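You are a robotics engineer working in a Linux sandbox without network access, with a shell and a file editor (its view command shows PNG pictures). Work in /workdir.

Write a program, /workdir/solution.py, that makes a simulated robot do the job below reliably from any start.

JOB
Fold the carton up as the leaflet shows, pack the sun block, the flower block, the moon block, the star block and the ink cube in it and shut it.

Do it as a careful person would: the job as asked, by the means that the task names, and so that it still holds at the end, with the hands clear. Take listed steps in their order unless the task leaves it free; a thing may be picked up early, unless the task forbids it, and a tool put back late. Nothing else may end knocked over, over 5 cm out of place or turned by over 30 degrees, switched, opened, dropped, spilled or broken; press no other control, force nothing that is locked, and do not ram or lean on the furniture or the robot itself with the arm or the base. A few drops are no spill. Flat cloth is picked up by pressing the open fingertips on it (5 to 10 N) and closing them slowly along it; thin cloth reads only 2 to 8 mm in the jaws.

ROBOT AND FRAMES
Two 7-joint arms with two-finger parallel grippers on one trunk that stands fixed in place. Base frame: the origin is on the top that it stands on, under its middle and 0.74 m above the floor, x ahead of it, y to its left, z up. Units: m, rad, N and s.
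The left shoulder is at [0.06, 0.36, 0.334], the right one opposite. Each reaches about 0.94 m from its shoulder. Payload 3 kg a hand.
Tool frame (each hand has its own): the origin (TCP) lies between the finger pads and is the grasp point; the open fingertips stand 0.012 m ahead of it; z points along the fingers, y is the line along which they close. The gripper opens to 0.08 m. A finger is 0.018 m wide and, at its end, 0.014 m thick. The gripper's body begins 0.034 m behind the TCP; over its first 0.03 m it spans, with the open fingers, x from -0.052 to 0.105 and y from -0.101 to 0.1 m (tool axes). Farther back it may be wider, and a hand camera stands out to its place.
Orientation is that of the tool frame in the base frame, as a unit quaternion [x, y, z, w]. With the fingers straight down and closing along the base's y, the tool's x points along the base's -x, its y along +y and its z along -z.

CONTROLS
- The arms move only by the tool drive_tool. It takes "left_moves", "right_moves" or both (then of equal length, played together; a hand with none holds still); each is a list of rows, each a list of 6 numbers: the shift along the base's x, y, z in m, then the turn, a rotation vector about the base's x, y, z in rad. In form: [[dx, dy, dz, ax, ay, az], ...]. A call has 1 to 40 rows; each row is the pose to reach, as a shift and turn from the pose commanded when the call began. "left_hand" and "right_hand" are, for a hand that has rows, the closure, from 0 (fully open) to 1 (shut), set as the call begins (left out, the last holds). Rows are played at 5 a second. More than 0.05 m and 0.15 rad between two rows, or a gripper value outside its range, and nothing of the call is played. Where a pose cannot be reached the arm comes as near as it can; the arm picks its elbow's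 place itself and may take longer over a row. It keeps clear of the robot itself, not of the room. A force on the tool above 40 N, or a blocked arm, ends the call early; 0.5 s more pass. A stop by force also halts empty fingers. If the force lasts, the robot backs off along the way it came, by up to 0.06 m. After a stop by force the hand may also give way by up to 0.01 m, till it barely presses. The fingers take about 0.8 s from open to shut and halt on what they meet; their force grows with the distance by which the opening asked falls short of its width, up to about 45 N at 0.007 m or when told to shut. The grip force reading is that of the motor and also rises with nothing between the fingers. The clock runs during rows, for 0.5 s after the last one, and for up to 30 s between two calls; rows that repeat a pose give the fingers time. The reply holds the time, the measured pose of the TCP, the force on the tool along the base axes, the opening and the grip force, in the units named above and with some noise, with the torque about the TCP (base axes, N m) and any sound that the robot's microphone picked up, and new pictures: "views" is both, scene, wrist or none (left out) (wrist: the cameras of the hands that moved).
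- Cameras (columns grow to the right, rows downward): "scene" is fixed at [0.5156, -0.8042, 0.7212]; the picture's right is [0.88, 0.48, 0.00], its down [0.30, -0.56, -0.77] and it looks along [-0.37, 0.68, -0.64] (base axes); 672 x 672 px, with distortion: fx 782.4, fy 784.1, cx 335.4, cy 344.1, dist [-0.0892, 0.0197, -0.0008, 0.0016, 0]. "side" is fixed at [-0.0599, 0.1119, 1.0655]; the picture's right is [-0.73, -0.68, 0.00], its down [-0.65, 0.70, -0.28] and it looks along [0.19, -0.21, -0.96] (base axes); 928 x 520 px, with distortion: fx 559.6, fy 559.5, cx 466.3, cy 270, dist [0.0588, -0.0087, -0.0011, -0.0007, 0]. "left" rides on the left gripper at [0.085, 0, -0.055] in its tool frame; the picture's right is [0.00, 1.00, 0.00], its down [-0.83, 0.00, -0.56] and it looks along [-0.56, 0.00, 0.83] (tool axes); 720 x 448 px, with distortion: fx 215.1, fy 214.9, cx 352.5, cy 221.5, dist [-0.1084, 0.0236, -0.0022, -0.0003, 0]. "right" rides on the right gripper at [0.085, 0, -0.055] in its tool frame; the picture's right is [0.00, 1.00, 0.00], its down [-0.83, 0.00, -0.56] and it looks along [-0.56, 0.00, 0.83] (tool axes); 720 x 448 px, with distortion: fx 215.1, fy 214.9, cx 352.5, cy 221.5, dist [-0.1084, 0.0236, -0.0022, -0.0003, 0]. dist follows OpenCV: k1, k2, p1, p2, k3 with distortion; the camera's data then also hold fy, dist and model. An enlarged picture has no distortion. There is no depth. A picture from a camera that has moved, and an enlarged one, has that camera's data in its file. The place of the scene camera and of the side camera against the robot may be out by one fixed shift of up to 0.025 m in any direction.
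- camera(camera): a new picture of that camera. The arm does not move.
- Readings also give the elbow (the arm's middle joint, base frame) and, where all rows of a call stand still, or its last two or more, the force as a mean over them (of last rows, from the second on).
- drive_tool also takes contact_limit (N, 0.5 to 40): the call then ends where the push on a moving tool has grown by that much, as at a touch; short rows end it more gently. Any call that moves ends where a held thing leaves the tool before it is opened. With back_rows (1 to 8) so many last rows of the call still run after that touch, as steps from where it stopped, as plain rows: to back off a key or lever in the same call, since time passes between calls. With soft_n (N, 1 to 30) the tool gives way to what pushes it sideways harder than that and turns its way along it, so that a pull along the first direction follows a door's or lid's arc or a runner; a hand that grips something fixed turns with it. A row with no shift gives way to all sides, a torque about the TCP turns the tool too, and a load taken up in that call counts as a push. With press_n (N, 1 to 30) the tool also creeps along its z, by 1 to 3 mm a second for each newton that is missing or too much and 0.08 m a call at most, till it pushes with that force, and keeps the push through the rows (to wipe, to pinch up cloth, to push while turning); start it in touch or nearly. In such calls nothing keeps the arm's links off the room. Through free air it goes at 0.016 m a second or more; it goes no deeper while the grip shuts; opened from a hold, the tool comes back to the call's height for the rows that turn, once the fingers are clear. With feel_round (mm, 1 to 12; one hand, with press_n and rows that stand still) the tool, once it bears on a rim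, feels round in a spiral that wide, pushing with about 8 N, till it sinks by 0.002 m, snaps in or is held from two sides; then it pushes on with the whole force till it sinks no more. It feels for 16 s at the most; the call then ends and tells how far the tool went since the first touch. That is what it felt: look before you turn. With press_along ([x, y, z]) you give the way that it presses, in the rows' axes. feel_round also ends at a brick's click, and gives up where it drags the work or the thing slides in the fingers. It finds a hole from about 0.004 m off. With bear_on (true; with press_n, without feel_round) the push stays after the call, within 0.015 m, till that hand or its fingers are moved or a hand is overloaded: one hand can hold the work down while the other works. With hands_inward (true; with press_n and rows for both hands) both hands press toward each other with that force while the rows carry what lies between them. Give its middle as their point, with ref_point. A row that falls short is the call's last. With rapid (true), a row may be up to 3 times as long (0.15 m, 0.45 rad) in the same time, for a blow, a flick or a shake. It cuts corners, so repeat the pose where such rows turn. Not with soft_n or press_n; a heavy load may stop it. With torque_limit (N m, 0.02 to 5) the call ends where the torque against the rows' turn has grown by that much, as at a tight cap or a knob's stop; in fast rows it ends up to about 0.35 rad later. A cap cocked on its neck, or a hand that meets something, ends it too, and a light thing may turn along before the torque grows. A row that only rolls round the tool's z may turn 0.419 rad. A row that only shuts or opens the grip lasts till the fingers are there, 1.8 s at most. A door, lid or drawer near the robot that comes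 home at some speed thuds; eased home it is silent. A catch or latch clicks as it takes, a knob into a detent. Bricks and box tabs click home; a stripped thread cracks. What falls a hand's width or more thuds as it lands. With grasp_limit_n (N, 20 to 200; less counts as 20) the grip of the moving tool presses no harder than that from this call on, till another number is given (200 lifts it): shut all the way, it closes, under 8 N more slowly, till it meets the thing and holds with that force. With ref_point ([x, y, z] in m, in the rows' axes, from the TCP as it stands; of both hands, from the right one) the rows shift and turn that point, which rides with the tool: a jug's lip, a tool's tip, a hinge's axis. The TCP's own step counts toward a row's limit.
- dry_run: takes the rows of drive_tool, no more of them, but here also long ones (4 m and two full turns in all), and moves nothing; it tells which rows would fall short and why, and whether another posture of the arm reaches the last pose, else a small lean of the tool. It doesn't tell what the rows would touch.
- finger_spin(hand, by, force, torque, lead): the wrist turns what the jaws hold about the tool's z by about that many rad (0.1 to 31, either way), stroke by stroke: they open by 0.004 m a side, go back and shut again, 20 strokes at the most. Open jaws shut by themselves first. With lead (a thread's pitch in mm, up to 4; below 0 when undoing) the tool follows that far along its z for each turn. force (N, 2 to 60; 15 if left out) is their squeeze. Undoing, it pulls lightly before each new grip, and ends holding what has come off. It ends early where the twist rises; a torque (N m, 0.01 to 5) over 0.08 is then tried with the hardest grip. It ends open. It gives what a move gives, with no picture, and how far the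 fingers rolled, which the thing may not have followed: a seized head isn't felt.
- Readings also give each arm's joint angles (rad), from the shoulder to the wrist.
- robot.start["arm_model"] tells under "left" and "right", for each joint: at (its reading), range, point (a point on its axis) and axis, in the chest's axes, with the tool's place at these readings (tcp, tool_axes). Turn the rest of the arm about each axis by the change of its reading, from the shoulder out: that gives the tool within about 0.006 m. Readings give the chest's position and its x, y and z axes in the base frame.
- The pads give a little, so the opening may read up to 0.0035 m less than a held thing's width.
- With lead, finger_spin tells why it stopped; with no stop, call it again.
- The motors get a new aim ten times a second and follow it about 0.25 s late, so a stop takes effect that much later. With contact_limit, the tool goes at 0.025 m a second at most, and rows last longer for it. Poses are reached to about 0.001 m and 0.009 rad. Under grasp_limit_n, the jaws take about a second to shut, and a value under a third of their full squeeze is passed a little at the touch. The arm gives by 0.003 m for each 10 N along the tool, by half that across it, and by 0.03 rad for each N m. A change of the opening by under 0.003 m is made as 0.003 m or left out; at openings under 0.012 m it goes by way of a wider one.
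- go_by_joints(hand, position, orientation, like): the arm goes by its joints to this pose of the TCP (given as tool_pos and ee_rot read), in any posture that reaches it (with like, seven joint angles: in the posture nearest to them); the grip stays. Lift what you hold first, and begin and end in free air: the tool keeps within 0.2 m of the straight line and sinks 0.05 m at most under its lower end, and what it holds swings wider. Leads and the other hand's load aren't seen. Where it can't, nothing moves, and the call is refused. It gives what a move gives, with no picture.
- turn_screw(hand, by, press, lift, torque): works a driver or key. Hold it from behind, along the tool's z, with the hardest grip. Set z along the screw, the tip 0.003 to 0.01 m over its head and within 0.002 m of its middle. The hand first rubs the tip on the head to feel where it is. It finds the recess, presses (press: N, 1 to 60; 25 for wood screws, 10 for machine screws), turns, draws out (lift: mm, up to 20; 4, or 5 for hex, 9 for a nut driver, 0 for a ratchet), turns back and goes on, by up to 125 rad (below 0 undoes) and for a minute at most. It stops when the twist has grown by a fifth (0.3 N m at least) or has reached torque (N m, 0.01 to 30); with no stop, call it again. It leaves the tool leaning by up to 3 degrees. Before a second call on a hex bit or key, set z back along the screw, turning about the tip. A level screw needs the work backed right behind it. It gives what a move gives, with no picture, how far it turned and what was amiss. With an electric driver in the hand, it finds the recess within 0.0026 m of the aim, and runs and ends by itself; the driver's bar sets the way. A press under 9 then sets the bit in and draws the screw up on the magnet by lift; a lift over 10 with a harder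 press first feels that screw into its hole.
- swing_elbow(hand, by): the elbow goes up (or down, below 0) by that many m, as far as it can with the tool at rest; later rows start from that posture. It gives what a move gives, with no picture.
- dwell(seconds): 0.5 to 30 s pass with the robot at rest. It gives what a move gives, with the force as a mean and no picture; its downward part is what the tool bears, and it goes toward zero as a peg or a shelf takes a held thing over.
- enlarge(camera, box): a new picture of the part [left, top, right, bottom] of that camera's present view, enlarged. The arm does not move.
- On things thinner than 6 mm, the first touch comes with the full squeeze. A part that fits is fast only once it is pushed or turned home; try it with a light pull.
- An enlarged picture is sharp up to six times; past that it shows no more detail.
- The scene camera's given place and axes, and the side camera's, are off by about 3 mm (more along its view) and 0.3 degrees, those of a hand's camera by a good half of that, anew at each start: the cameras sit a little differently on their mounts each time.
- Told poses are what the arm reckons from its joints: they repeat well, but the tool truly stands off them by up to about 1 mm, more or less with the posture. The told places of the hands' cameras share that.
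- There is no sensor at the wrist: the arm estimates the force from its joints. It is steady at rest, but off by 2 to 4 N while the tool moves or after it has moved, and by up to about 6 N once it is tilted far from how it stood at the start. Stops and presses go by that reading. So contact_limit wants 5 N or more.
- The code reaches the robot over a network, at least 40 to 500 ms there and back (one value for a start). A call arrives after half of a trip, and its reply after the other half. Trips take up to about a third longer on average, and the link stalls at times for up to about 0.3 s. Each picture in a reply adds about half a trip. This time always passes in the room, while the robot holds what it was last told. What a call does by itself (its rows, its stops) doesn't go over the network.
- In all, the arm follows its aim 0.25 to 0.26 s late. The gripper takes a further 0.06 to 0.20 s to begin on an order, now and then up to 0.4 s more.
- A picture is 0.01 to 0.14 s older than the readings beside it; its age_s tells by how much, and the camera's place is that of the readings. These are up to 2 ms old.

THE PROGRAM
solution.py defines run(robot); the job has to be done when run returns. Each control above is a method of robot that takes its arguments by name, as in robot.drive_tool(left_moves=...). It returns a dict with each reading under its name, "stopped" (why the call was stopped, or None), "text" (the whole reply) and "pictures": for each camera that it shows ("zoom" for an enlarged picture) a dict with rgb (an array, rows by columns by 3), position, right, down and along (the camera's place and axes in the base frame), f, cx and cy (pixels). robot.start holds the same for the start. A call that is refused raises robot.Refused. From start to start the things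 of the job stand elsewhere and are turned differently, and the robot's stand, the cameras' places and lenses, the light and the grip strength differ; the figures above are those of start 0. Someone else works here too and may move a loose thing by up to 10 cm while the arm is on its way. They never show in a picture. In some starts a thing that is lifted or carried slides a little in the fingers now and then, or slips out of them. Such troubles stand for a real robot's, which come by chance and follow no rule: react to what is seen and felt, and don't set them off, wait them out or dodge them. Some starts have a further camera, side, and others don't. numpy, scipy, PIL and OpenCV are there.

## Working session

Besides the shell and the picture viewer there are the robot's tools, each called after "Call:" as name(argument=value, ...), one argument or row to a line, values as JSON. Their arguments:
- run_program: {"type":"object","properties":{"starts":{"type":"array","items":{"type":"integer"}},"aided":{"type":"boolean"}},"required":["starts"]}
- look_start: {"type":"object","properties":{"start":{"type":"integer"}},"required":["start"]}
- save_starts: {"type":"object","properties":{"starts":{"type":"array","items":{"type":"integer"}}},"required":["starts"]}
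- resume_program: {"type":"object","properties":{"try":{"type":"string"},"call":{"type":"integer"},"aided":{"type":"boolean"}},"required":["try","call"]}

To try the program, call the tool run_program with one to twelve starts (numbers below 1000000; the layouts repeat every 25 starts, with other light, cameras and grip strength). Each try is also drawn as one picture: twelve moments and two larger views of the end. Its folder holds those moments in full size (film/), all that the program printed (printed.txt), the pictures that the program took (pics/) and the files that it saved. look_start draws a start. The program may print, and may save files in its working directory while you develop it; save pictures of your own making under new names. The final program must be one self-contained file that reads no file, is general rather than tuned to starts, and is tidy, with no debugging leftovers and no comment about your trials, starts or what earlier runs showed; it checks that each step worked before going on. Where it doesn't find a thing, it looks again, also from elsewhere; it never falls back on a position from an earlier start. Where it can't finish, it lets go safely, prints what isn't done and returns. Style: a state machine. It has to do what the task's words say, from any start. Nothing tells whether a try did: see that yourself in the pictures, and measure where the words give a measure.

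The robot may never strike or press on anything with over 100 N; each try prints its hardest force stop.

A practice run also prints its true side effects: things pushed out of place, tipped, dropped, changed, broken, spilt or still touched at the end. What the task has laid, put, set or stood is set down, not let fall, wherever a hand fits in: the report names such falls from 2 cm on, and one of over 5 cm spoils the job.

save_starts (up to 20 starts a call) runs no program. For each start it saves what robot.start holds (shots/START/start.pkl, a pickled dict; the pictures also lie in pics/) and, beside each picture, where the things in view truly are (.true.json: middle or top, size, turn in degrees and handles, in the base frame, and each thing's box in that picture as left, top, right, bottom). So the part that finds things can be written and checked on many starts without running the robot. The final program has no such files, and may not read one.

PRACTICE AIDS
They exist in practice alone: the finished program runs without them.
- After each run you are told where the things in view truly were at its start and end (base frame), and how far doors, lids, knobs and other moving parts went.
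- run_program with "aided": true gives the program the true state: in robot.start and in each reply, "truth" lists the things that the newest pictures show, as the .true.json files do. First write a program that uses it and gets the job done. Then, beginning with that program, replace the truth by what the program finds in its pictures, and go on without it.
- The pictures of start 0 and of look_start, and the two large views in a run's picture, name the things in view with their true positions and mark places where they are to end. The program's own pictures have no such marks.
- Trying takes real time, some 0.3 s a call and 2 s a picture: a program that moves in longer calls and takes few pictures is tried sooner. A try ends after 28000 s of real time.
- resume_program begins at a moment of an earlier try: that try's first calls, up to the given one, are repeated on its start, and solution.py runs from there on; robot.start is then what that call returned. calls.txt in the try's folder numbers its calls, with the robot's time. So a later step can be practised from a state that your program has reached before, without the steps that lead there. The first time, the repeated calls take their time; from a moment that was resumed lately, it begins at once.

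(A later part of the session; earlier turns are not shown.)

```bash
cd /workdir; cat src/d_steps.py
```

```text
# ---------------------------------------------------------------- the job

SIDES_PLACE = Place(252, -120, 180)
EARS_PLACE = {FRONT: Place(260, -40, 180), BACK: Place(278, -12, 180)}
FRONT_PLACE = Place(262, -115, 180)
WINGS_PLACE = Place(252, 55, 180)
ROCK_PLACE = Place(255, -40, 185)
PACK_PLACE = Place(280, -50, 195)
TRAY_ASIDE = Place(180, 212, 0)
LEAFLET_ASIDE_X = 440.0
BOX_END_X = 192.0
SPOTS = ((-28, -36), (28, -36), (-28, 0), (28, 0), (0, 36), (-28, 38), (28, 38))
DRAG_SPOT = (-106, -58, 0)  # one finger on the far wall and one on its front ear
SIDE_HAND = {NEAR: "left", FAR: "right"}
CREASE_TIME = 10.0  # seconds for which a fold is held beyond its angle

Pair = namedtuple("Pair", "names hinge length v opening lean overfold rest")
SIDE_PAIR = Pair(SIDES, SIDE_HINGE, WALL, 20, 48, 0, 141, 80)
WING_PAIR = Pair(WINGS, WING_HINGE, WING, 200, 16, 4, 162, 90)


def free_spot(packed):
    """A spot on the floor of the box with room for a block and the fingers."""
    return max(SPOTS, key=lambda spot: min(room_to_grip(Place(*spot, 90), packed), -5))


class Hands:
    """The moves that fold and pack the carton. Each acts on the carton where it was last seen."""

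    def __init__(self, arms, carton):
        self.arms = arms
        self.carton = carton

    def at(self, *args, **kwargs):
        return self.carton.place.tool(*args, **kwargs)

    # -- making room

    def slide_leaflet(self, now, goal):
        """Takes the leaflet by a top corner, so that the wrist keeps off what is behind it, and slides it."""
        def grip(place):
            reach = LEAFLET_SLOPE - 25
            spot = place.point((reach * sin(LEAFLET_LEAN) + 2, LEAFLET_WIDTH / 2 - 28, reach * cos(LEAFLET_LEAN)))
            axes = place.axes @ turn((cos(LEAFLET_LEAN), 0, -sin(LEAFLET_LEAN)), -55) @ down(90, LEAFLET_LEAN, 0)
            return Pose(spot - TIP * axes[:, 2], axes)

        def clear(pose):
            back = pose.position - 55 * pose.axes[:, 2]
            return [Pose(back, pose.axes), Pose(back + [-60, 20, 70], pose.axes)]

        arms = self.arms
        beside, above = clear(grip(now))
        arms.arrive("left", above, 40)
        arms.go(left=beside)
        if not arms.go(left=grip(now), step=8, contact_limit=8):
            raise Trouble("the fingers met the leaflet too early")
        arms.grasp("left", 0.5, 10)
        arms.go(left=grip(goal), step=6, swivel=2, hold=1, contact_limit=12)
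        arms.jaws("left", 40)
        arms.go(left=clear(arms.aim["left"]), step=15)

    def slide_tray(self, now, goal, blocks):
        """Takes the tray by its rim, between the blocks, and slides it over the table."""
        taken = [now.local([block.x, block.y, 0])[:2] for block in blocks]
        along = max(range(-40, 100, 5), key=lambda u: min(
            [45, *(np.linalg.norm(spot - [u, -TRAY[1] / 2 + 8]) for spot in taken)]) - abs(u - 30) / 20)

        def grip(place, z=5.5):
            return place.tool((along, -TRAY[1] / 2 + 1.5, z), 0)

        arms = self.arms
        arms.arrive("right", grip(now, 32), 18)
        if not arms.go(right=grip(now), step=5, contact_limit=6):
            raise Trouble("the fingers met something on the tray")
        arms.grasp("right", 0.5, 10)
        arms.go(right=grip(goal), step=8, swivel=2, hold=1)
        arms.jaws("right", 18)

    def drag_blank(self, goal):
        """Presses on the flat blank and drags it toward a place.

        Fingers that are pushed ahead dig in, so they trail behind the wrist and never move away from their arm's base.
        """
        def reach(hand, point):
            return np.linalg.norm(point[:2] - ARM_BASE[hand])

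        now, arms = self.carton.place, self.arms
        start, end = now.point(DRAG_SPOT), goal.point(DRAG_SPOT)
        hand = min(HANDS if reach("right", start) > 350 else ["left"], key=lambda hand: reach(hand, end) - reach(hand, start))
        end[:2] = ARM_BASE[hand] + (end[:2] - ARM_BASE[hand]) * min(1, (reach(hand, start) + 3) / reach(hand, end))
        lean = 26 if end[0] > start[0] else 0

        def fingers(point, yaw, z):
            return Place(*point[:2], yaw).tool((0, 0, z), 0, lean, 180, (-FINGER, 0))

        # The fingers creep on the card, so they go a little farther than the blank is to go.
        end += (end - start) * (0.04 + 2 / max(10, np.linalg.norm(end - start)))
        twist = wrapped(goal.yaw - now.yaw)
        arms.rest(*set(HANDS) - {hand})
        arms.arrive(hand, fingers(start, now.yaw, 12), FULLY_OPEN)
        arms.move(hand, fingers(start, now.yaw, -3), step=2, hold=2)
        arms.move(hand, fingers(end, now.yaw + 1.1 * twist + np.clip(twist, -3, 3), -3), step=3.5, swivel=1.5, hold=2, contact_limit=24)
        dragged = Place(*arms.aim[hand].position[:2], bearing(arms.aim[hand].axes[:, 1]) + 90)
        self.carton.place = Place(*dragged.point(np.negative(DRAG_SPOT))[:2], dragged.yaw)
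        arms.move(hand, raised(arms.aim[hand], 10), step=4)

    def take_wall(self, v, lean=0, toward=None, z=32, posture=None):
        """Pinches the far wall with the right hand; returns the grip's pose as a function of place and height."""
        def grip(place, height=z, u=-SIDE_HINGE):
            return place.tool((u, v, height), 90, lean, toward)

        place, slant = self.carton.place, 35 * cos(self.carton.angle["far side"])
        self.arms.arrive("right", grip(place, 70, -SIDE_HINGE - slant), 30, posture)
        if not self.arms.go(right=grip(place, z, -SIDE_HINGE - slant), step=8, contact_limit=8):
            raise Trouble("a finger came down on the side wall")
        self.arms.grasp("right", 0.5, 8, grip(place))
        return grip

    def carry(self, goal):
        grip = self.take_wall(20)
        self.arms.go(right=grip(goal, 33), step=10, swivel=3, hold=1)
        self.carton.place = goal
        self.arms.jaws("right", 30)

    # -- side walls and lid wings

    def fold_pair(self, pair, goal=None):
        """Folds up two flaps that lie flat opposite each other, one hand at each."""
        arms, edge = self.arms, pair.hinge + pair.length
        table = {NEAR: 0.0, FAR: 0.0}

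        def finger(side, u, z, lean=0.0):
            return self.at((side * u, pair.v, z + table[side]), 0, lean, 0 if side == NEAR else 180, (-side * FINGER, 0))

        def both(points, step):
            arms.go(**{hand: [finger(side, *point) for point in points] for side, hand in SIDE_HAND.items()},
                    step=step, hold=1)

        def one(side, points, step):
            arms.move(SIDE_HAND[side], [finger(side, *point) for point in points], step=step, hold=1)

        def span():
            return np.linalg.norm(arms.pose("left").position - arms.pose("right").position)

        def on_edge(angle, bite, lean):
            reach = pair.length - bite
            return pair.hinge + reach * cos(angle) + 0.7 * sin(angle), max(0.5, reach * sin(angle) - 4.5), lean

        def under(angle, bite):
            return (pair.hinge + pair.length * cos(angle) + 1.5 * sin(angle) - bite,
                    min(pair.length - 9, pair.length * sin(angle) - 10), pair.lean)

        def over(angle):
            reach = pair.length - 10
            return (pair.hinge + reach * cos(angle) + 1.5 * sin(angle), 1.5 + reach * sin(angle) - 1.5 * cos(angle),
                    np.interp(angle, [90, 140], [pair.lean, 15]))

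        arms.arrive("left", finger(NEAR, 115, 125), pair.opening, "squeeze near")
        arms.arrive("right", finger(FAR, 135, 125), pair.opening, "squeeze far")
        both([(edge + 6, 35), (edge + 6, 6)], 25)
        both([(edge + 6, -2)], 2)
        table = {side: arms.pose(hand).position[2] - TIP for side, hand in SIDE_HAND.items()}

        # Between the fingers the edges centre the blank, and they rise with them.
        both([(edge + 6, 0.3, -3), (edge + 2, 0.3, -3), (edge, 0, -3), (edge - 2, -0.3, -3), (edge - 2, 6, -3)], 3)
        if goal:
            self.carton.place = goal
            arms.go(left=finger(NEAR, edge - 2, 6, -3), right=finger(FAR, edge - 2, 6, -3), step=8, swivel=2, hold=1)
        both([(edge - 2, 14, -3)], 3)
        flat = span()
        for bite in (6, 8, 10, 12, 13.5):
            both([(edge - bite, 14, -3)], 2)
            if flat - span() > 4:
                break
        else:
            both([(edge - 2, 10, -3), (edge + 6, 4, -3)], 3)
            raise Trouble("the flaps did not give at their creases")

        # Taken anew from lower down, both are creased halfway, so that a finger fits under each.
        arms.wait(2)
        both([(edge - 4, 11, -3), (edge + 2, 7, -3), (edge + 4, 4, -3), (edge + 4, 0.5, -3)], 3)
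        both([on_edge(*point) for point in ((8, 2, -3), (12, 4, -3), (18, 6, -3), (24, 6, -3),
                                            (30, 5, -2), (37, 5, 0), (45, 5, 2))], 3)
        arms.wait(2)
        both([on_edge(35, 4, 2), on_edge(28, 2, 2), on_edge(22, 0, 2), on_edge(20, -5, 2),
              (edge + 4, 4, 2), (edge - 2.5, 6, 2)], 5)

        # One after the other is folded well past upright, against the other hand.
        for side in (FAR, NEAR):
            one(side, [under(*point) for point in ((27, 3), (32, 4), (38, 4), (45, 3), (55, 2), (65, 2), (75, 2), (90, 2))], 5)
            one(side, [over(angle) for angle in np.linspace(105, pair.overfold, 6)], 7)
            arms.wait(CREASE_TIME)
            one(side, [over(angle) for angle in np.linspace(pair.overfold - 15, 95, 5)]
                + [(pair.hinge + 14, pair.length - 9, pair.lean)], 10)
            if side == FAR:
                one(side, [(pair.hinge + 14, 20, 10), (pair.hinge + 14, 8, 18), (pair.hinge + 3, 8, 18)], 7)
        self.carton.angle.update(dict.fromkeys(pair.names, pair.rest))
        arms.go(left=finger(NEAR, 100, 80), right=finger(FAR, 100, 80, 10))

    # -- ears

    def ear_pose(self, side, end, angle, off=0.0, lift=0.0):
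        """Shut fingers against the outside of an ear that stands at an angle; end is -1 in front and 1 behind."""
        along = np.array([-side * sin(angle), end * cos(angle), 0])
        outward = np.array([side * cos(angle), end * sin(angle), 0])
        azimuth = end * side * np.clip(angle, 0 if end > 0 else 12 if side == NEAR else 30, 180 if side == NEAR else 50)
        back = np.interp(angle, [0, 45, 90], (23, 17, 10) if end > 0 else (12, 6, 0)) if side == NEAR else 0
        lean = 4 * outward - back * along
        axes = down(azimuth, np.linalg.norm(lean), bearing(lean))
        corners = SHUT_FINGERS @ axes.T
        height = 20 - corners[:, 2].min()
        corners = corners[corners[:, 2] + height < 50]
        depth = corners @ outward
        contact = np.average(corners, 0, np.exp(-depth / 1.5))
        spot = [side * 82, end * 68, height + lift] + (40 - contact @ along) * along + (1.5 + off - depth.min()) * outward
        place = self.carton.place
        return Pose(place.point(spot), place.axes @ axes)

    def fold_ears(self, end, sides):
        """One hand folds the ears of one end while the other holds the blank down at the other end."""
        arms = self.arms
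        folder, holder = ("left", "right") if end < 0 else ("right", "left")
        spot, azimuth, posture = ((-38, 128), 90, "hold lid") if end < 0 else ((0, -140), -110, "hold front")
        arms.rest(folder)
        arms.arrive(holder, self.at((*spot, 8), azimuth), 56, posture)
        arms.move(holder, self.at((*spot, -3), azimuth), step=2, hold=1)
        for side in sides:
            def pose(angle, **more):
                return self.ear_pose(side, end, angle, **more)

            off = 14 + 75 * max(0.0, cos(self.carton.angle[SIDE_NAME[side]]) - 0.1) + (10 if side == NEAR and end > 0 else 0)
            arms.arrive(folder, pose(0, off=off, lift=42), 0, EARS[end][side] if side == NEAR else None)
            arms.move(folder, pose(0, off=off), step=15)
            arms.move(folder, [pose(angle) for angle in np.linspace(0, 156, 15)], step=10, hold=1)
            arms.wait(CREASE_TIME)
            arms.move(folder, [pose(angle) for angle in np.linspace(146, 80, 6)]
                      + [pose(75, off=4), pose(75, off=4, lift=42)], step=12)
            self.carton.angle[EARS[end][side]] = 88
        if end > 0:
            arms.go(right=[self.at((u, 50, z), 170, 15, 270)
                           for u, z in ((116, 64), (116, 38), (91, 38), (104, 38), (104, 64))], step=12)
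        arms.move(holder, raised(arms.aim[holder], 60))

    # -- front wall

    def on_inner_wall(self, u, angle):
        """A point near the end of the inner wall, bent by an angle over the upright front wall."""
        return u, -FRONT_HINGE + 42 * sin(angle) - 1.5 * cos(angle), 50 + 42 * cos(angle) + 1.5 * sin(angle)

    def straddle(self, v, z, y, lean=0):
        """The left hand across the front wall, with the point that is y behind the middle of its fingers at (v, z)."""
        return self.at((10, v, z), 0, lean, -90, (0, -y))

    def raise_front(self):
        """Creases the front wall upright and the inner wall over the ears, and lets them spring back halfway."""
        arms = self.arms

        def under(angle, bite, lean):
            return self.at((-55, -FRONT_HINGE - FRONT_LENGTH * cos(angle) - 1.5 * sin(angle) + 12 * sin(lean) + bite,
                            1.5 + FRONT_LENGTH * sin(angle) - 12 * cos(lean)), -90, lean, -90, (-FINGER, 0))

        def creasing(angle):
            return self.at(self.on_inner_wall(-45, angle), -90, 3 + angle / 6, -90, (-FINGER, 0))

        # The right hand lifts the carton a little, so that a left finger gets under the front edge.
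        grip = self.take_wall(44, 25, 90, posture="hold wall")
        place = self.carton.place = FRONT_PLACE
        arms.go(right=grip(place, 46), step=8, swivel=3, hold=1)
        arms.arrive("left", under(9, -14, 15), 0, "raise front")
        arms.go(left=under(9, 3.5, 15), step=3, hold=1)
        arms.go(left=[under(13, 4, 15), under(18, 4, 15)], right=[grip(place, 38), grip(place, 29.5)], step=3, hold=1)
        arms.go(left=[under(*point) for point in ((25, 3, 15), (32, 3, 15), (40, 3, 15), (50, 2, 12), (60, 2, 8),
                                                  (70, 1, 5), (75, 1, 4), (80, 1, 3), (85, 1, 3), (90, 0, 3))], step=4, hold=1)
        arms.go(left=[creasing(angle) for angle in (5, 15, 30, 45, 60, 75, 90)], step=5, hold=1)
        arms.wait(5)
        arms.go(left=[creasing(angle) for angle in (70, 50, 30, 10)] + [under(angle, -3, 10) for angle in (80, 65, 50)], step=12)
        arms.go(left=raised(under(50, -20, 10), 30), right=grip(place, 31.5))
        self.carton.angle.update({"front wall": 50, "wall top": 50, "inner wall": 5})

    def roll_front(self):
        """Rolls the inner wall over the ears: the open left hand pushes it in with one finger and straddles both walls."""
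        arms, gap = self.arms, 46
        outside = gap / 2 + FINGER_END
        arms.swing("left", self.straddle(-125, 110, outside), "roll front")
        arms.move("left", self.straddle(-125, 85, outside, 6), gap)
        arms.go(left=[self.straddle(-108, 78, outside, 12), self.straddle(-85, 87, outside, 15)]
                + [self.straddle(*self.on_inner_wall(0, angle)[1:], outside, lean)
                   for angle, lean in ((15, 18), (30, 22), (45, 28), (52, 34))], step=8)

        # The wall is set upright while the inner wall still slopes upward, or that would drag an ear in with it.
        arms.go(left=[self.straddle(v, z, -gap / 2, lean) for v, z, lean in
                      ((-85, 46, 36), (-74.5, 44, 36), (-74, 42, 24), (-74, 38, 12), (-74, 21, 12))], step=4, swivel=4, hold=3)
        arms.move("right", raised(arms.aim["right"], 1.5), 32, hold=3)
        arms.go(right=[self.at((-SIDE_HINGE, 60, 66), 90, 25, 90), self.at((-125, 90, 90), 90, 15, 90)])
        self.squeeze_front()

    def retake_front(self):
        """Straddles a front wall that is rolled in but not latched."""
        self.arms.arrive("left", self.straddle(-64, 75, 0), 70, "roll front")
        self.arms.go(left=self.straddle(-64, 30, 0), step=8, contact_limit=10)
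        self.squeeze_front()

    def squeeze_front(self):
        """Works the inner wall upright against the outer one, by as many squeezes as it takes."""
        arms = self.arms
        for gap, z in ((36, 25), (28, 21), (22, 17), (28, 11)):
            arms.move("left", self.straddle(-74.4, z, -gap / 2), gap, step=5, hold=2)
        for _ in range(10):
            arms.move("left", self.straddle(-74.4, 12, -4.5), 0, hold=4)
            if arms.opening("left") < 11:
                break
            arms.move("left", self.straddle(-72, 11, -12), 28, hold=3)
        arms.move("left", self.straddle(-69, 14, 0), 50, hold=3)
        arms.go(left=self.straddle(-69, 80, 0))
        self.press_front()

    def press_front(self):
        self.arms.move("left", self.at((0, -68, 70), 0), 0, hold=3)
        self.arms.go(left=self.at((0, -68, 56), 0), step=10)
        self.arms.go(left=self.at((0, -68, 45), 0), step=1.5, hold=3)
        self.arms.go(left=self.at((0, -68, 70), 0))

    # -- back wall and lid flap

    def fold_back(self):
        """Creases the back wall by rocking the box back onto it, while the lid lies on the table."""
        arms = self.arms
        grip = self.take_wall(-33, 33, 270, 31, "rock")
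        level, hinge = grip(ROCK_PLACE), ROCK_PLACE.point((0, BACK_HINGE, 1.5))

        def rocked(angle):
            tilt = turn(ROCK_PLACE.axes[:, 0], -angle)
            return Pose(hinge + tilt @ (level.position - hinge), tilt @ level.axes)

        arms.go(right=[rocked(angle) for angle in np.linspace(0, 75, 12)], step=12, hold=2)
        arms.wait(CREASE_TIME)
        arms.go(right=[rocked(angle) for angle in np.linspace(68, 0, 11)], step=15, hold=2)
        arms.go(right=grip(PACK_PLACE), step=10, swivel=3, hold=1)
        self.carton.place, self.carton.angle["back wall"] = PACK_PLACE, 28
        arms.jaws("right", 28)

    def fold_flap(self):
        """Takes the flap at the end of the raised lid and turns it about its crease."""
        arms = self.arms
        crease = self.carton.flap_crease()
        slope = self.carton.angle["back wall"] + self.carton.angle["lid"] + self.carton.angle["flap"]

        def grip(angle, reach=15):
            return self.at((-25, crease[1] + reach * cos(angle), crease[2] + reach * sin(angle)), 0, 90 - angle, 90)

        first, last = max(slope, 62), self.carton.angle["back wall"] + self.carton.angle["lid"] + 117
        arms.swing("right", grip(90, 90), "flap")
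        arms.move("right", grip(first, 65), FULLY_OPEN)
        arms.go(right=grip(first), step=15)
        arms.grasp("right", 0.5, 8)
        arms.go(right=[grip(angle) for angle in np.linspace(first, last, 13)[1:]], swivel=5, hold=1)
        arms.wait(CREASE_TIME)
        arms.go(right=[grip(angle) for angle in np.linspace(last, last - 43, 5)[1:]], swivel=5, hold=1)
        self.carton.angle["flap"] = 68
        arms.jaws("right", 56)
        arms.go(right=grip(last - 43, 70))

    # -- blocks

    def pack(self, block, spot):
        arms = self.arms
        grip = block.tool((0, 0, 11), 0, 12)
        arms.move("right", raised(grip, 24), 48)
        if not arms.go(right=grip, step=8, contact_limit=8):
            raise Trouble("a finger came down on a block")
        arms.grasp("right", 15, 45)
        arms.go(right=[raised(grip, 26), *(self.at((spot[0], v, z), 90, 12) for v, z in ((-116, 37), (-104, 69), (spot[1], 69)))], step=24)
        arms.go(right=self.at((*spot, 10.5), 90, 12), step=12, hold=1)
        arms.jaws("right", 38)
        arms.go(right=self.at((*spot, 62), 90, 12))
        arms.lift_elbows("right")

    # -- lid

    def shut(self):
        """The right hand brings the lid down; the left keeps the box from sliding and then tucks the flap in."""
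        arms = self.arms

        def behind(angle, u, gap=0):
            reach = WALL + LID
            return self.at((u, BACK_HINGE + reach * cos(angle) + 11 + gap, reach * sin(angle) - 16.5), 90)

        def on_lid(angle, reach=40, lean=10, u=-20):
            return self.at((u, BACK_HINGE - reach * cos(angle) + 1.5 * sin(angle), 50.4 + reach * sin(angle) + 1.5 * cos(angle)),
                           90, lean, 90, (-FINGER, 0))

        def stop(v, z):
            return self.at((-105, v, z), 270, 12, 270, (-FINGER, 0))

        def tuck(v, z, u=15):
            return self.at((u, v, z), 270, 8, 270, (-FINGER, 0))

        slope = self.carton.angle["back wall"]
        arms.arrive("right", self.at((-45, 100, 170), 90), 44, "lid")
        arms.go(right=[self.at((-45, 250, 160), 90), behind(slope, -40, 14)])
        arms.rest("left")
        arms.swing("left", stop(-60, 160), "stop")
        arms.move("left", stop(-82, 62), FULLY_OPEN)
        arms.go(left=[stop(-82, 22), stop(-74.5, 22)], step=10, hold=1)
        arms.go(right=[behind(angle, np.interp(angle, [60, 80], [-40, -30])) for angle in np.linspace(slope, 88, 7)], step=15, hold=1)
        arms.go(right=[on_lid(*point) for point in ((86, 115, 12, -30), (78, 105, 15, -30), (74, 88, 15, -30), (67, 84, 15, -30),
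                                                    (60, 78, 15, -25), (55, 60, 14), (53, 40, 12))], step=10, hold=1)
        arms.go(right=[on_lid(angle) for angle in (47, 42, 35, 30)], step=5, hold=1)
        arms.go(left=[stop(-92, 24), stop(-108, 67)], step=10, hold=1)
        arms.go(right=[on_lid(25), on_lid(20)], step=5, hold=1)
        arms.swing("left", tuck(-108, 70, -20), "tuck")
        arms.move("left", tuck(-95, 67), 64)
        arms.go(left=tuck(-58, 67), step=4, hold=1)
        arms.go(right=[on_lid(angle) for angle in (17, 14, 11)], left=[tuck(-59, z) for z in (63, 60, 58)], step=1.5, hold=1)
        arms.go(left=[tuck(-100, 66), tuck(-115, 80, -10)], step=10)
        arms.go(right=[on_lid(angle) for angle in (8, 4, 0)], step=2, hold=1)
        self.carton.angle.update({"back wall": 89, "lid": 92, "flap": 88})
        arms.wait(CREASE_TIME)
        arms.go(right=[on_lid(10), self.at((-25, 90, 120), 90)], step=10)

    def push_box(self, by):
        """Pushes the shut box toward the robot with open fingers against its far wall."""
        def fingers(u, z=15):
            return self.at((u, 0, z), 0, 15, 180, (FINGER, 0))

        wall = -SIDE_HINGE - 1.5
        self.arms.arrive("right", fingers(wall - 10, 70), FULLY_OPEN)
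        self.arms.go(right=fingers(wall - 10), step=15)
        self.arms.go(right=fingers(wall + by), step=6, hold=1)
        self.arms.go(right=[fingers(wall + by - 10), fingers(wall + by - 10, 70)], step=15)
        self.carton.place = Place(*self.carton.place.point((by, 0, 0))[:2], self.carton.place.yaw)
```

```bash
cd /workdir; cat src/e_job.py src/z_dev.py src/c2_eyes.py
```

```text
class Job:
    """The state machine. A state looks first, and then either hands on to the next state or acts and is entered again."""

    VISITS = Counter(place_blank=12, fold_sides=6, fold_ears=14, fold_front=6, fold_wings=8, fold_back=8, fold_flap=6, pack=20)

    def __init__(self, robot):
        self.arms = Arms(robot)
        self.carton = Carton()
        self.eyes = Eyes(self.arms, self.carton)
        self.hands = Hands(self.arms, self.carton)
        self.leaflet_home = self.tray_home = None

    def standing(self, names, least, most=180):
        return all(least < self.carton.angle[name] < most for name in names)

    def brought_to(self, place):
        """Tells whether the carton is at a work place, and carries it there if not."""
        if self.carton.place.near(place, 8, 3):
            return True
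        self.arms.rest("left")
        self.hands.carry(place)
        return False

    def survey(self):
        self.eyes.survey()
        return "clear_leaflet"

    def clear_leaflet(self):
        now = self.eyes.leaflet()
        self.leaflet_home = self.leaflet_home or now
        if now is None or now.x - LEAFLET_WIDTH / 2 * abs(sin(now.yaw)) > LEAFLET_ASIDE_X - 12:
            return "clear_tray"
        self.hands.slide_leaflet(now, Place(LEAFLET_ASIDE_X, now.y, 0))
        return "clear_leaflet"

    def clear_tray(self):
        now, blocks = self.eyes.tray()
        self.tray_home = self.tray_home or now
        if now.near(TRAY_ASIDE, 10, 4):
            return "place_blank"
        self.hands.slide_tray(now, TRAY_ASIDE, blocks.values())
        return "clear_tray"

    def place_blank(self):
        self.eyes.look()
        if self.carton.place.near(SIDES_PLACE, 10, 4):
            return "fold_sides"
        self.hands.drag_blank(SIDES_PLACE)
        return "place_blank"

    def fold_sides(self):
        self.eyes.look(SIDES)
        if self.standing(SIDES, 65):
            return "fold_ears"
        if not self.carton.place.near(SIDES_PLACE, 14, 5):
            return "place_blank"
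        self.hands.fold_pair(SIDE_PAIR, SIDES_PLACE)
        return "fold_sides"

    def fold_ears(self):
        self.eyes.look([*SIDES, *EARS[FRONT].values(), *EARS[BACK].values()])
        for end, ears in EARS.items():
            flat = [side for side, name in ears.items() if not self.standing([name], 70)]
            if flat:
                if self.brought_to(EARS_PLACE[end]):
                    self.hands.fold_ears(end, flat)
                return "fold_ears"
        return "fold_front"

    def fold_front(self):
        if self.arms.clicks >= 2:
            self.carton.latch()
            return "fold_wings"
        self.eyes.look([*SIDES, "inner wall"] if self.standing(["front wall"], 20) else SIDES)
        if self.standing(["inner wall"], 70):
            self.hands.retake_front()
        else:
            self.arms.rest("left")
            self.hands.raise_front()
            self.hands.roll_front()
        return "fold_front"

    def fold_wings(self):
        self.eyes.look(WINGS)
        if self.standing(WINGS, 75):
            return "fold_back"
        if self.brought_to(WINGS_PLACE):
            self.hands.fold_pair(WING_PAIR)
        return "fold_wings"

    def fold_back(self):
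        self.eyes.look(["back wall"], "right" if self.standing(["back wall"], 18) else "left")
        if self.standing(["back wall"], 18):
            return "fold_flap"
        if self.brought_to(ROCK_PLACE):
            self.arms.park_left()
            self.hands.fold_back()
        return "fold_back"

    def fold_flap(self):
        self.arms.park_left()
        self.eyes.look(["back wall", "flap"] if self.standing(["flap"], 45) else ["back wall"], "right")
        if self.standing(["flap"], 55):
            return "pack"
        self.hands.fold_flap()
        return "fold_flap"

    def pack(self):
        self.arms.park_left()
        packed = self.eyes.packed()
        missing = [name for name in BLOCKS if name not in packed]
        if not missing:
            return "shut"
        self.hands.pack(self.eyes.block(missing[0]), free_spot(packed.values()))
        return "pack"

    def shut(self):
        if self.standing(["lid"], 45):
            self.eyes.look(["back wall", "lid"])
        else:
            self.eyes.look(["back wall"], "right")
        if self.standing(["back wall", "lid"], 80):
            return "put_back"
        self.hands.shut()
        return "shut"

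    def put_back(self):
        self.eyes.look()
        if self.carton.place.x < BOX_END_X + 25:
            return "return_tray"
        self.arms.rest("left")
        self.hands.push_box(self.carton.place.x - BOX_END_X)
        return "put_back"

    def return_tray(self):
        now, blocks = self.eyes.tray()
        if now.near(self.tray_home, 15, 6):
            return "return_leaflet"
        self.hands.slide_tray(now, self.tray_home, blocks.values())
        return "return_tray"

    def return_leaflet(self):
        home = self.leaflet_home
        now = home and self.eyes.leaflet()
        if now is None:
            return None
        overlap = home.local(block_of(self.carton.place, (-85, 85), (-76, 76), (0,)))[:, 0].max() + 10
        goal = Place(*home.point((max(0, overlap), 0, 0))[:2], home.yaw)
        if now.near(goal, 15, 6):
            return None
        self.hands.slide_leaflet(now, goal)
        return "return_leaflet"


def run(robot):
    job = Job(robot)
    state, visits = "survey", Counter()
    while state:
        visits[state] += 1
        if visits[state] > (Job.VISITS[state] or 4) or visits["trouble"] > 8:
            print("too often", state)
            break
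        print("STATE", state)
        try:
            state = getattr(job, state)()
        except Trouble as trouble:
            print(f"TROUBLE {state}: {trouble}")
            visits["trouble"] += 1
            job.arms.back_off()
    job.arms.back_off()

# ---- practice only ----
import pickle as _pk, traceback as _tb, builtins as _bi
np.set_printoptions(precision=1,suppress=True,linewidth=200)
_log=open('log.txt','w'); _T={}; _tape=None
def print(*a):
    _log.write(' '.join(map(str,a))+'\n'); _log.flush()
def _mir(eyes,x,y,yaw): return Place(x,-y,-yaw) if eyes.arms.mirrored else Place(x,y,yaw)
def _truth(eyes,name):
    t=_T.get(name)
    if not t: return None
    x,y,yaw=t['centre'][0]*1000,t['centre'][1]*1000,t['yaw']
    if 'leaflet' in name: yaw=wrapped(yaw+90,180); x,y=x-96*cos(yaw),y-96*sin(yaw)
    if 'tray' in name: yaw=wrapped(yaw,180)
    return _mir(eyes,x,y,yaw)
def _truth_blocks(eyes): return [_truth(eyes,n) for n in _T if n.endswith(' block') or n=='ink cube']
def _truth_angles(mirrored):
    far,near=('right','left') if mirrored else ('left','right')
    N={'front wall':'front wall','wall top':'wall top','inner wall':'inner wall','back wall':'back wall','lid':'lid','lid flap':'flap'}
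    for a,b in ((far,'far'),(near,'near')): N.update({a+' side':b+' side',a+' front ear':b+' front ear',a+' back ear':b+' back ear',a+' lid wing':b+' wing'})
    return {b:_T['carton '+a]['now'] for a,b in N.items() if 'carton '+a in _T}
def _truth_place(mirrored):
    t=_T['carton']; x,y,yaw=t['centre'][0]*1000,t['centre'][1]*1000,t['yaw']
    return Place(x,-y,(180-yaw)%360) if mirrored else Place(x,y,yaw%360)
def _short(A): return ' '.join(f"{''.join(w[0] for w in n.split())}={a:.0f}" for n,a in A.items() if abs(a)>2)
def _watch(cls,name,show):
    f=getattr(cls,name)
    def g(self,*a,**k):
        r=f(self,*a,**k)
        try: show(self,r,*a)
        except Exception as e: print('  show failed',repr(e))
        return r
    setattr(cls,name,g)
def _err(eyes,p,name,period=360):
    t=_truth(eyes,name)
    if p is None or t is None: return f'{np.array(p) if p else p}'
    e=np.array(p)-t; e[2]=wrapped(e[2],period); return f'{np.array(p)} err {e}'
def _show_carton(eyes,r,*a):
    c=eyes.carton; s=f'  see {np.array(c.place)} q={_Q[0]:.2f} {_short(c.angle)}'
    if 'carton' in _T:
        A=_truth_angles(eyes.arms.mirrored); e=np.array(c.place)-_truth_place(eyes.arms.mirrored); e[2]=wrapped(e[2])
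        s+=f' | err {e} '+' '.join(f"{''.join(w[0] for w in n.split())}:{a:.0f}" for n,a in A.items() if abs(a-c.angle[n])>4.5)
    print(s)
_Q=[0]
_watch(Carton,'find',lambda c,r,*a:_Q.__setitem__(0,r))
_watch(Eyes,'survey',_show_carton)
_watch(Eyes,'_fit',_show_carton)
_watch(Eyes,'leaflet',lambda e,r:print('  leaflet',_err(e,r,'box folding leaflet')))
_watch(Eyes,'tray',lambda e,r:print('  tray',_err(e,r[0],'order tray'),len(r[1])))
_watch(Eyes,'block',lambda e,r,n:print('  ',n,_err(e,r,n,90)))
_watch(Eyes,'packed',lambda e,r:print('  packed',*(f'{n[:4]}{np.array(p).round()}' for n,p in r.items())))
def _peek(arms,cam='left',only=None):
    arms.robot.camera(camera=cam); A=_truth_angles(arms.mirrored)
    print('  peek',np.array(_truth_place(arms.mirrored)),round(_T['carton']['centre'][2]*1000),_short({n:a for n,a in A.items() if not only or any(w in n for w in only)}))
_inner=run
class _Tape:
    def __init__(s,robot):
        s._r=robot; s._n=0; s.Refused=robot.Refused; s._old=[]; s._f=open('tape.pkl','wb')
        if _RESUME:
            with open(_RESUME[0],'rb') as f: s._old=[_pk.load(f) for _ in range(_RESUME[1]+1)]
            s.start=s._unpack(s._old[0][2]); _pk.dump(s._old[0],s._f)
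        else:
            s.start=robot.start; _pk.dump(('start',{},s._pack(robot.start)),s._f)
        s._note('start',{},s.start)
    def _pack(s,o):
        o=dict(o)
        if o.get('pictures'): o['pictures']={k:{**c,'rgb':cv2.imencode('.png',c['rgb'])[1].tobytes()} for k,c in o['pictures'].items()}
        return o
    def _unpack(s,o):
        o=dict(o)
        if o.get('pictures'): o['pictures']={k:{**c,'rgb':cv2.imdecode(np.frombuffer(c['rgb'],'u1'),1)} for k,c in o['pictures'].items()}
        return o
    def _note(s,name,kw,o):
        for t in o.get('truth') or []: _T[t['name']]=t
        hs=[h for h in HANDS if h+'_moves' in kw or kw.get('hand')==h]; f=lambda a,k=1:','.join(f'{x*k:.0f}' for x in a)
        ex=[l for l in o.get('text','').split('\n') if 'heard' in l or 'out of reach' in l]
        print(f"#{s._n} {name[:5]}",*(f"{h[0]}={f(o[h+'_tool_pos'],1000)} F={f(o[h+'_wrist_force'])} op={o[h+'_opening']*1000:.0f}" for h in hs),*(['STOP',o['stopped'][:120]] if o.get('stopped') else []),*ex)
        return o
    def __getattr__(s,name):
        def call(**kw):
            s._n+=1
            if s._n<len(s._old):
                e=s._old[s._n]; _pk.dump(e,s._f); s._f.flush()
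                if e[0]!=name: print('REPLAY MISMATCH',s._n,e[0],name); raise SystemExit
                for k in ('left_moves','right_moves'):
                    if (k in kw)!=(k in e[1]) or k in kw and np.abs(np.array(kw[k][-1])-e[1][k][-1]).max()>3e-4: print('REPLAY DIFFERS',s._n,k)
                if s._n==len(s._old)-1: print('=== live from here')
                if 'refused' in e[2]: raise s.Refused(e[2]['refused'])
                return s._note(name,kw,s._unpack(e[2]))
            try: o=getattr(s._r,name)(**kw)
            except s.Refused as x:
                print(f'#{s._n} REFUSED',x); _pk.dump((name,kw,{'refused':str(x)}),s._f); s._f.flush(); raise
            _pk.dump((name,kw,s._pack(o)),s._f); s._f.flush(); return s._note(name,kw,o)
        return call
def run(robot):
    try: _inner(_Tape(robot))
    except SystemExit: pass
    except Exception: print(_tb.format_exc())
class Eyes:
    """Brings a camera over a thing and finds it; where that fails, it looks again from elsewhere and more widely."""

    DETOURS = ((0, 0, 0), (30, 40, 50), (20, -50, 90))

    def __init__(self, arms, carton):
        self.arms = arms
        self.carton = carton

    def _stand(self, hand, pose, posture=None):
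        aim = self.arms.aim[hand]
        if np.linalg.norm(aim.position - pose.position) > 15 or np.trace(aim.axes.T @ pose.axes) < 2.99:
            self.arms.rise(hand)
            self.arms.swing(hand, pose, posture)

    def _viewpoints(self, hand, pose, posture=None):
        """Stops at a viewpoint and then at others near it; yields how much farther to search from each."""
        for index, detour in enumerate(self.DETOURS):
            self._stand(hand, Pose(pose.position + detour, pose.axes), posture)
            yield 50 * index

    def survey(self):
        """Finds the flat blank, and mirrors the scene if its lid lies toward the left arm."""
        arms, carton = self.arms, self.carton
        arms.go(**{hand: [Pose(np.array([x, pose.position[1], 400]), pose.axes) for x in (pose.position[0], 470)]
                   for hand, pose in arms.aim.items()})
        arms.swing("right", upright(350, -480, 400, 170))
        marks = carton.marks(500 * UP, carton.angle)
        for wider in self._viewpoints("left", Pose(np.array([250.0, 0, 400]), down(180, 20, 0))):
            found = []
            for side in (-1, 1):
                area = block_of(Place(190, side * 190, 0), (-230 - wider, 230 + wider), (-320 - wider, 320 + wider), (0,))
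                plan = Plan(arms.picture("left", area), area)
                place = plan.search(marks, Place(190, side * 130, 0), (150 + wider, 160 + wider), 180, 7.0)
                found.append((plan.quality(marks, place), place))
            quality, carton.place = max(found)
            if quality > 0.15:
                break
        if cos(carton.place.yaw) > 0:
            arms.swing("left", upright(350, 480, 400, 170))
            arms.mirror()
            carton.place = Place(carton.place.x, -carton.place.y, 180 - carton.place.yaw)

    def leaflet(self):
        """Where the leaflet's foot is, or None if it does not stand ahead of the robot."""
        self.arms.rest("right")
        for wider in self._viewpoints("left", upright(440, -130, 420, 180)):
            area = block_of(Place(440, -130, 0), (-220 - wider, 300), (-480 - wider, 480 + wider), (0,))
            plan = Plan(self.arms.picture("left"), area, contrast=4)
            place = plan.search(LEAFLET_MARKS, Place(380, -130, 0), (130 + wider, 200 + wider), 25, 6.0)
            if plan.quality(LEAFLET_MARKS, place) > 0.35:
                return place
        return None

    def tray(self):
        """Where the tray is, and the blocks on it."""
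        self.arms.rest("left")
        for wider in self._viewpoints("right", upright(200, 130, 200, 270)):
            area = block_of(Place(180, 160, 0), (-230 - wider, 230 + wider), (-130 - wider, 130 + wider), (0,))
            view = self.arms.picture("right", area)
            plan = Plan(view, area, contrast=4)
            place = plan.search(TRAY_MARKS, Place(180, 160, 0), 90 + wider, 25)
            if plan.quality(TRAY_MARKS, place) > 0.36:
                return place, find_blocks(Plan(view, area, BLOCK_TOP))
        raise Trouble("the tray is not to be seen")

    def _fit(self, view, area, hinges, reach):
        """Fits the carton to a view, and leaves it as it was if the fit is poor."""
        carton = self.carton
        place, angle = carton.place, dict(carton.angle)
        if carton.find(Plan(view, area), hinges, reach) > 0.19:
            return True
        carton.place, carton.angle = place, angle
        return False

    def look(self, hinges=(), hand="left"):
        """Finds the carton and the angles of the named folds."""
        carton = self.carton
        for _ in range(3):
            guess = carton.place
            span = (-80 if carton.latched else -180, 80 if carton.angle["lid"] > 45 else 300)
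            if hand == "left":
                self.arms.rest("right")
                x, y, _ = guess.point((0, np.mean(span), 0))
                pose = Pose(np.array([np.clip(x + 25, 240, 330), max(y, -150), 260]), down(180, 20, 0))
            else:
                pose = guess.tool((-15, 50, 260), 0)
            for wider in self._viewpoints(hand, pose):
                area = block_of(guess, (-155 - wider, 155 + wider), (span[0] - wider, span[1] + wider), (0, 50))
                if self._fit(self.arms.picture(hand, area), area, hinges, 60 + wider):
                    break
            else:
                raise Trouble("the carton is not to be seen")
            if carton.place.near(guess, 30, 10):
                return

    def packed(self):
        """Finds the open box, and returns the blocks in it by name, placed in its own axes."""
        if np.linalg.norm(self.carton.place.local(self.arms.aim["right"].position)[:2]) > 150:
            self.look((), "right")
        guess = self.carton.place
        area = block_of(guess, (-110, 110), (-100, 100), (0, 50))
        self.arms.go(right=guess.tool((0, 45, 170), 90))
        view = self.arms.picture("right", area)
        if not (self._fit(view, area, (), 20) and self.carton.place.near(guess, 15, 6)):
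            self.look((), "right")
            raise Trouble("the box has moved")
        box = self.carton.place
        inside = {name: Place(*box.local([block.x, block.y, 0])[:2], block.yaw - box.yaw)
                  for name, block in find_blocks(Plan(view, area, BLOCK_TOP)).items()}
        return {name: block for name, block in inside.items() if abs(block.x) < SIDE_HINGE and abs(block.y) < BACK_HINGE}

    def block(self, name):
        """Finds a block and leaves the open right hand over it; the place that it returns is turned as the hand is."""
        arms = self.arms
        for wider in self._viewpoints("right", upright(200, 170, 200, 270), "pick"):
            area = block_of(Place(190, 200, 0), (-210 - wider, 210 + wider), (-110 - wider, 110 + wider), (0, 25))
            blocks = find_blocks(Plan(arms.picture("right", area), area, BLOCK_TOP))
            if name in blocks:
                break
        else:
            raise Trouble(f"the {name} is not to be seen")
        block = turned_for_grip(blocks.pop(name), blocks.values())
        arms.go(right=block.tool((0, 0, 70), 0, 12), opening={"right": 48})
        area = block_of(block, (-50, 50), (-50, 50), (0, 25))
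        close = find_blocks(Plan(arms.picture("right", area), area, BLOCK_TOP)).get(name)
        if close is None:
            raise Trouble(f"the {name} has moved")
        return close._replace(yaw=block.yaw + wrapped(close.yaw - block.yaw, 90))
```

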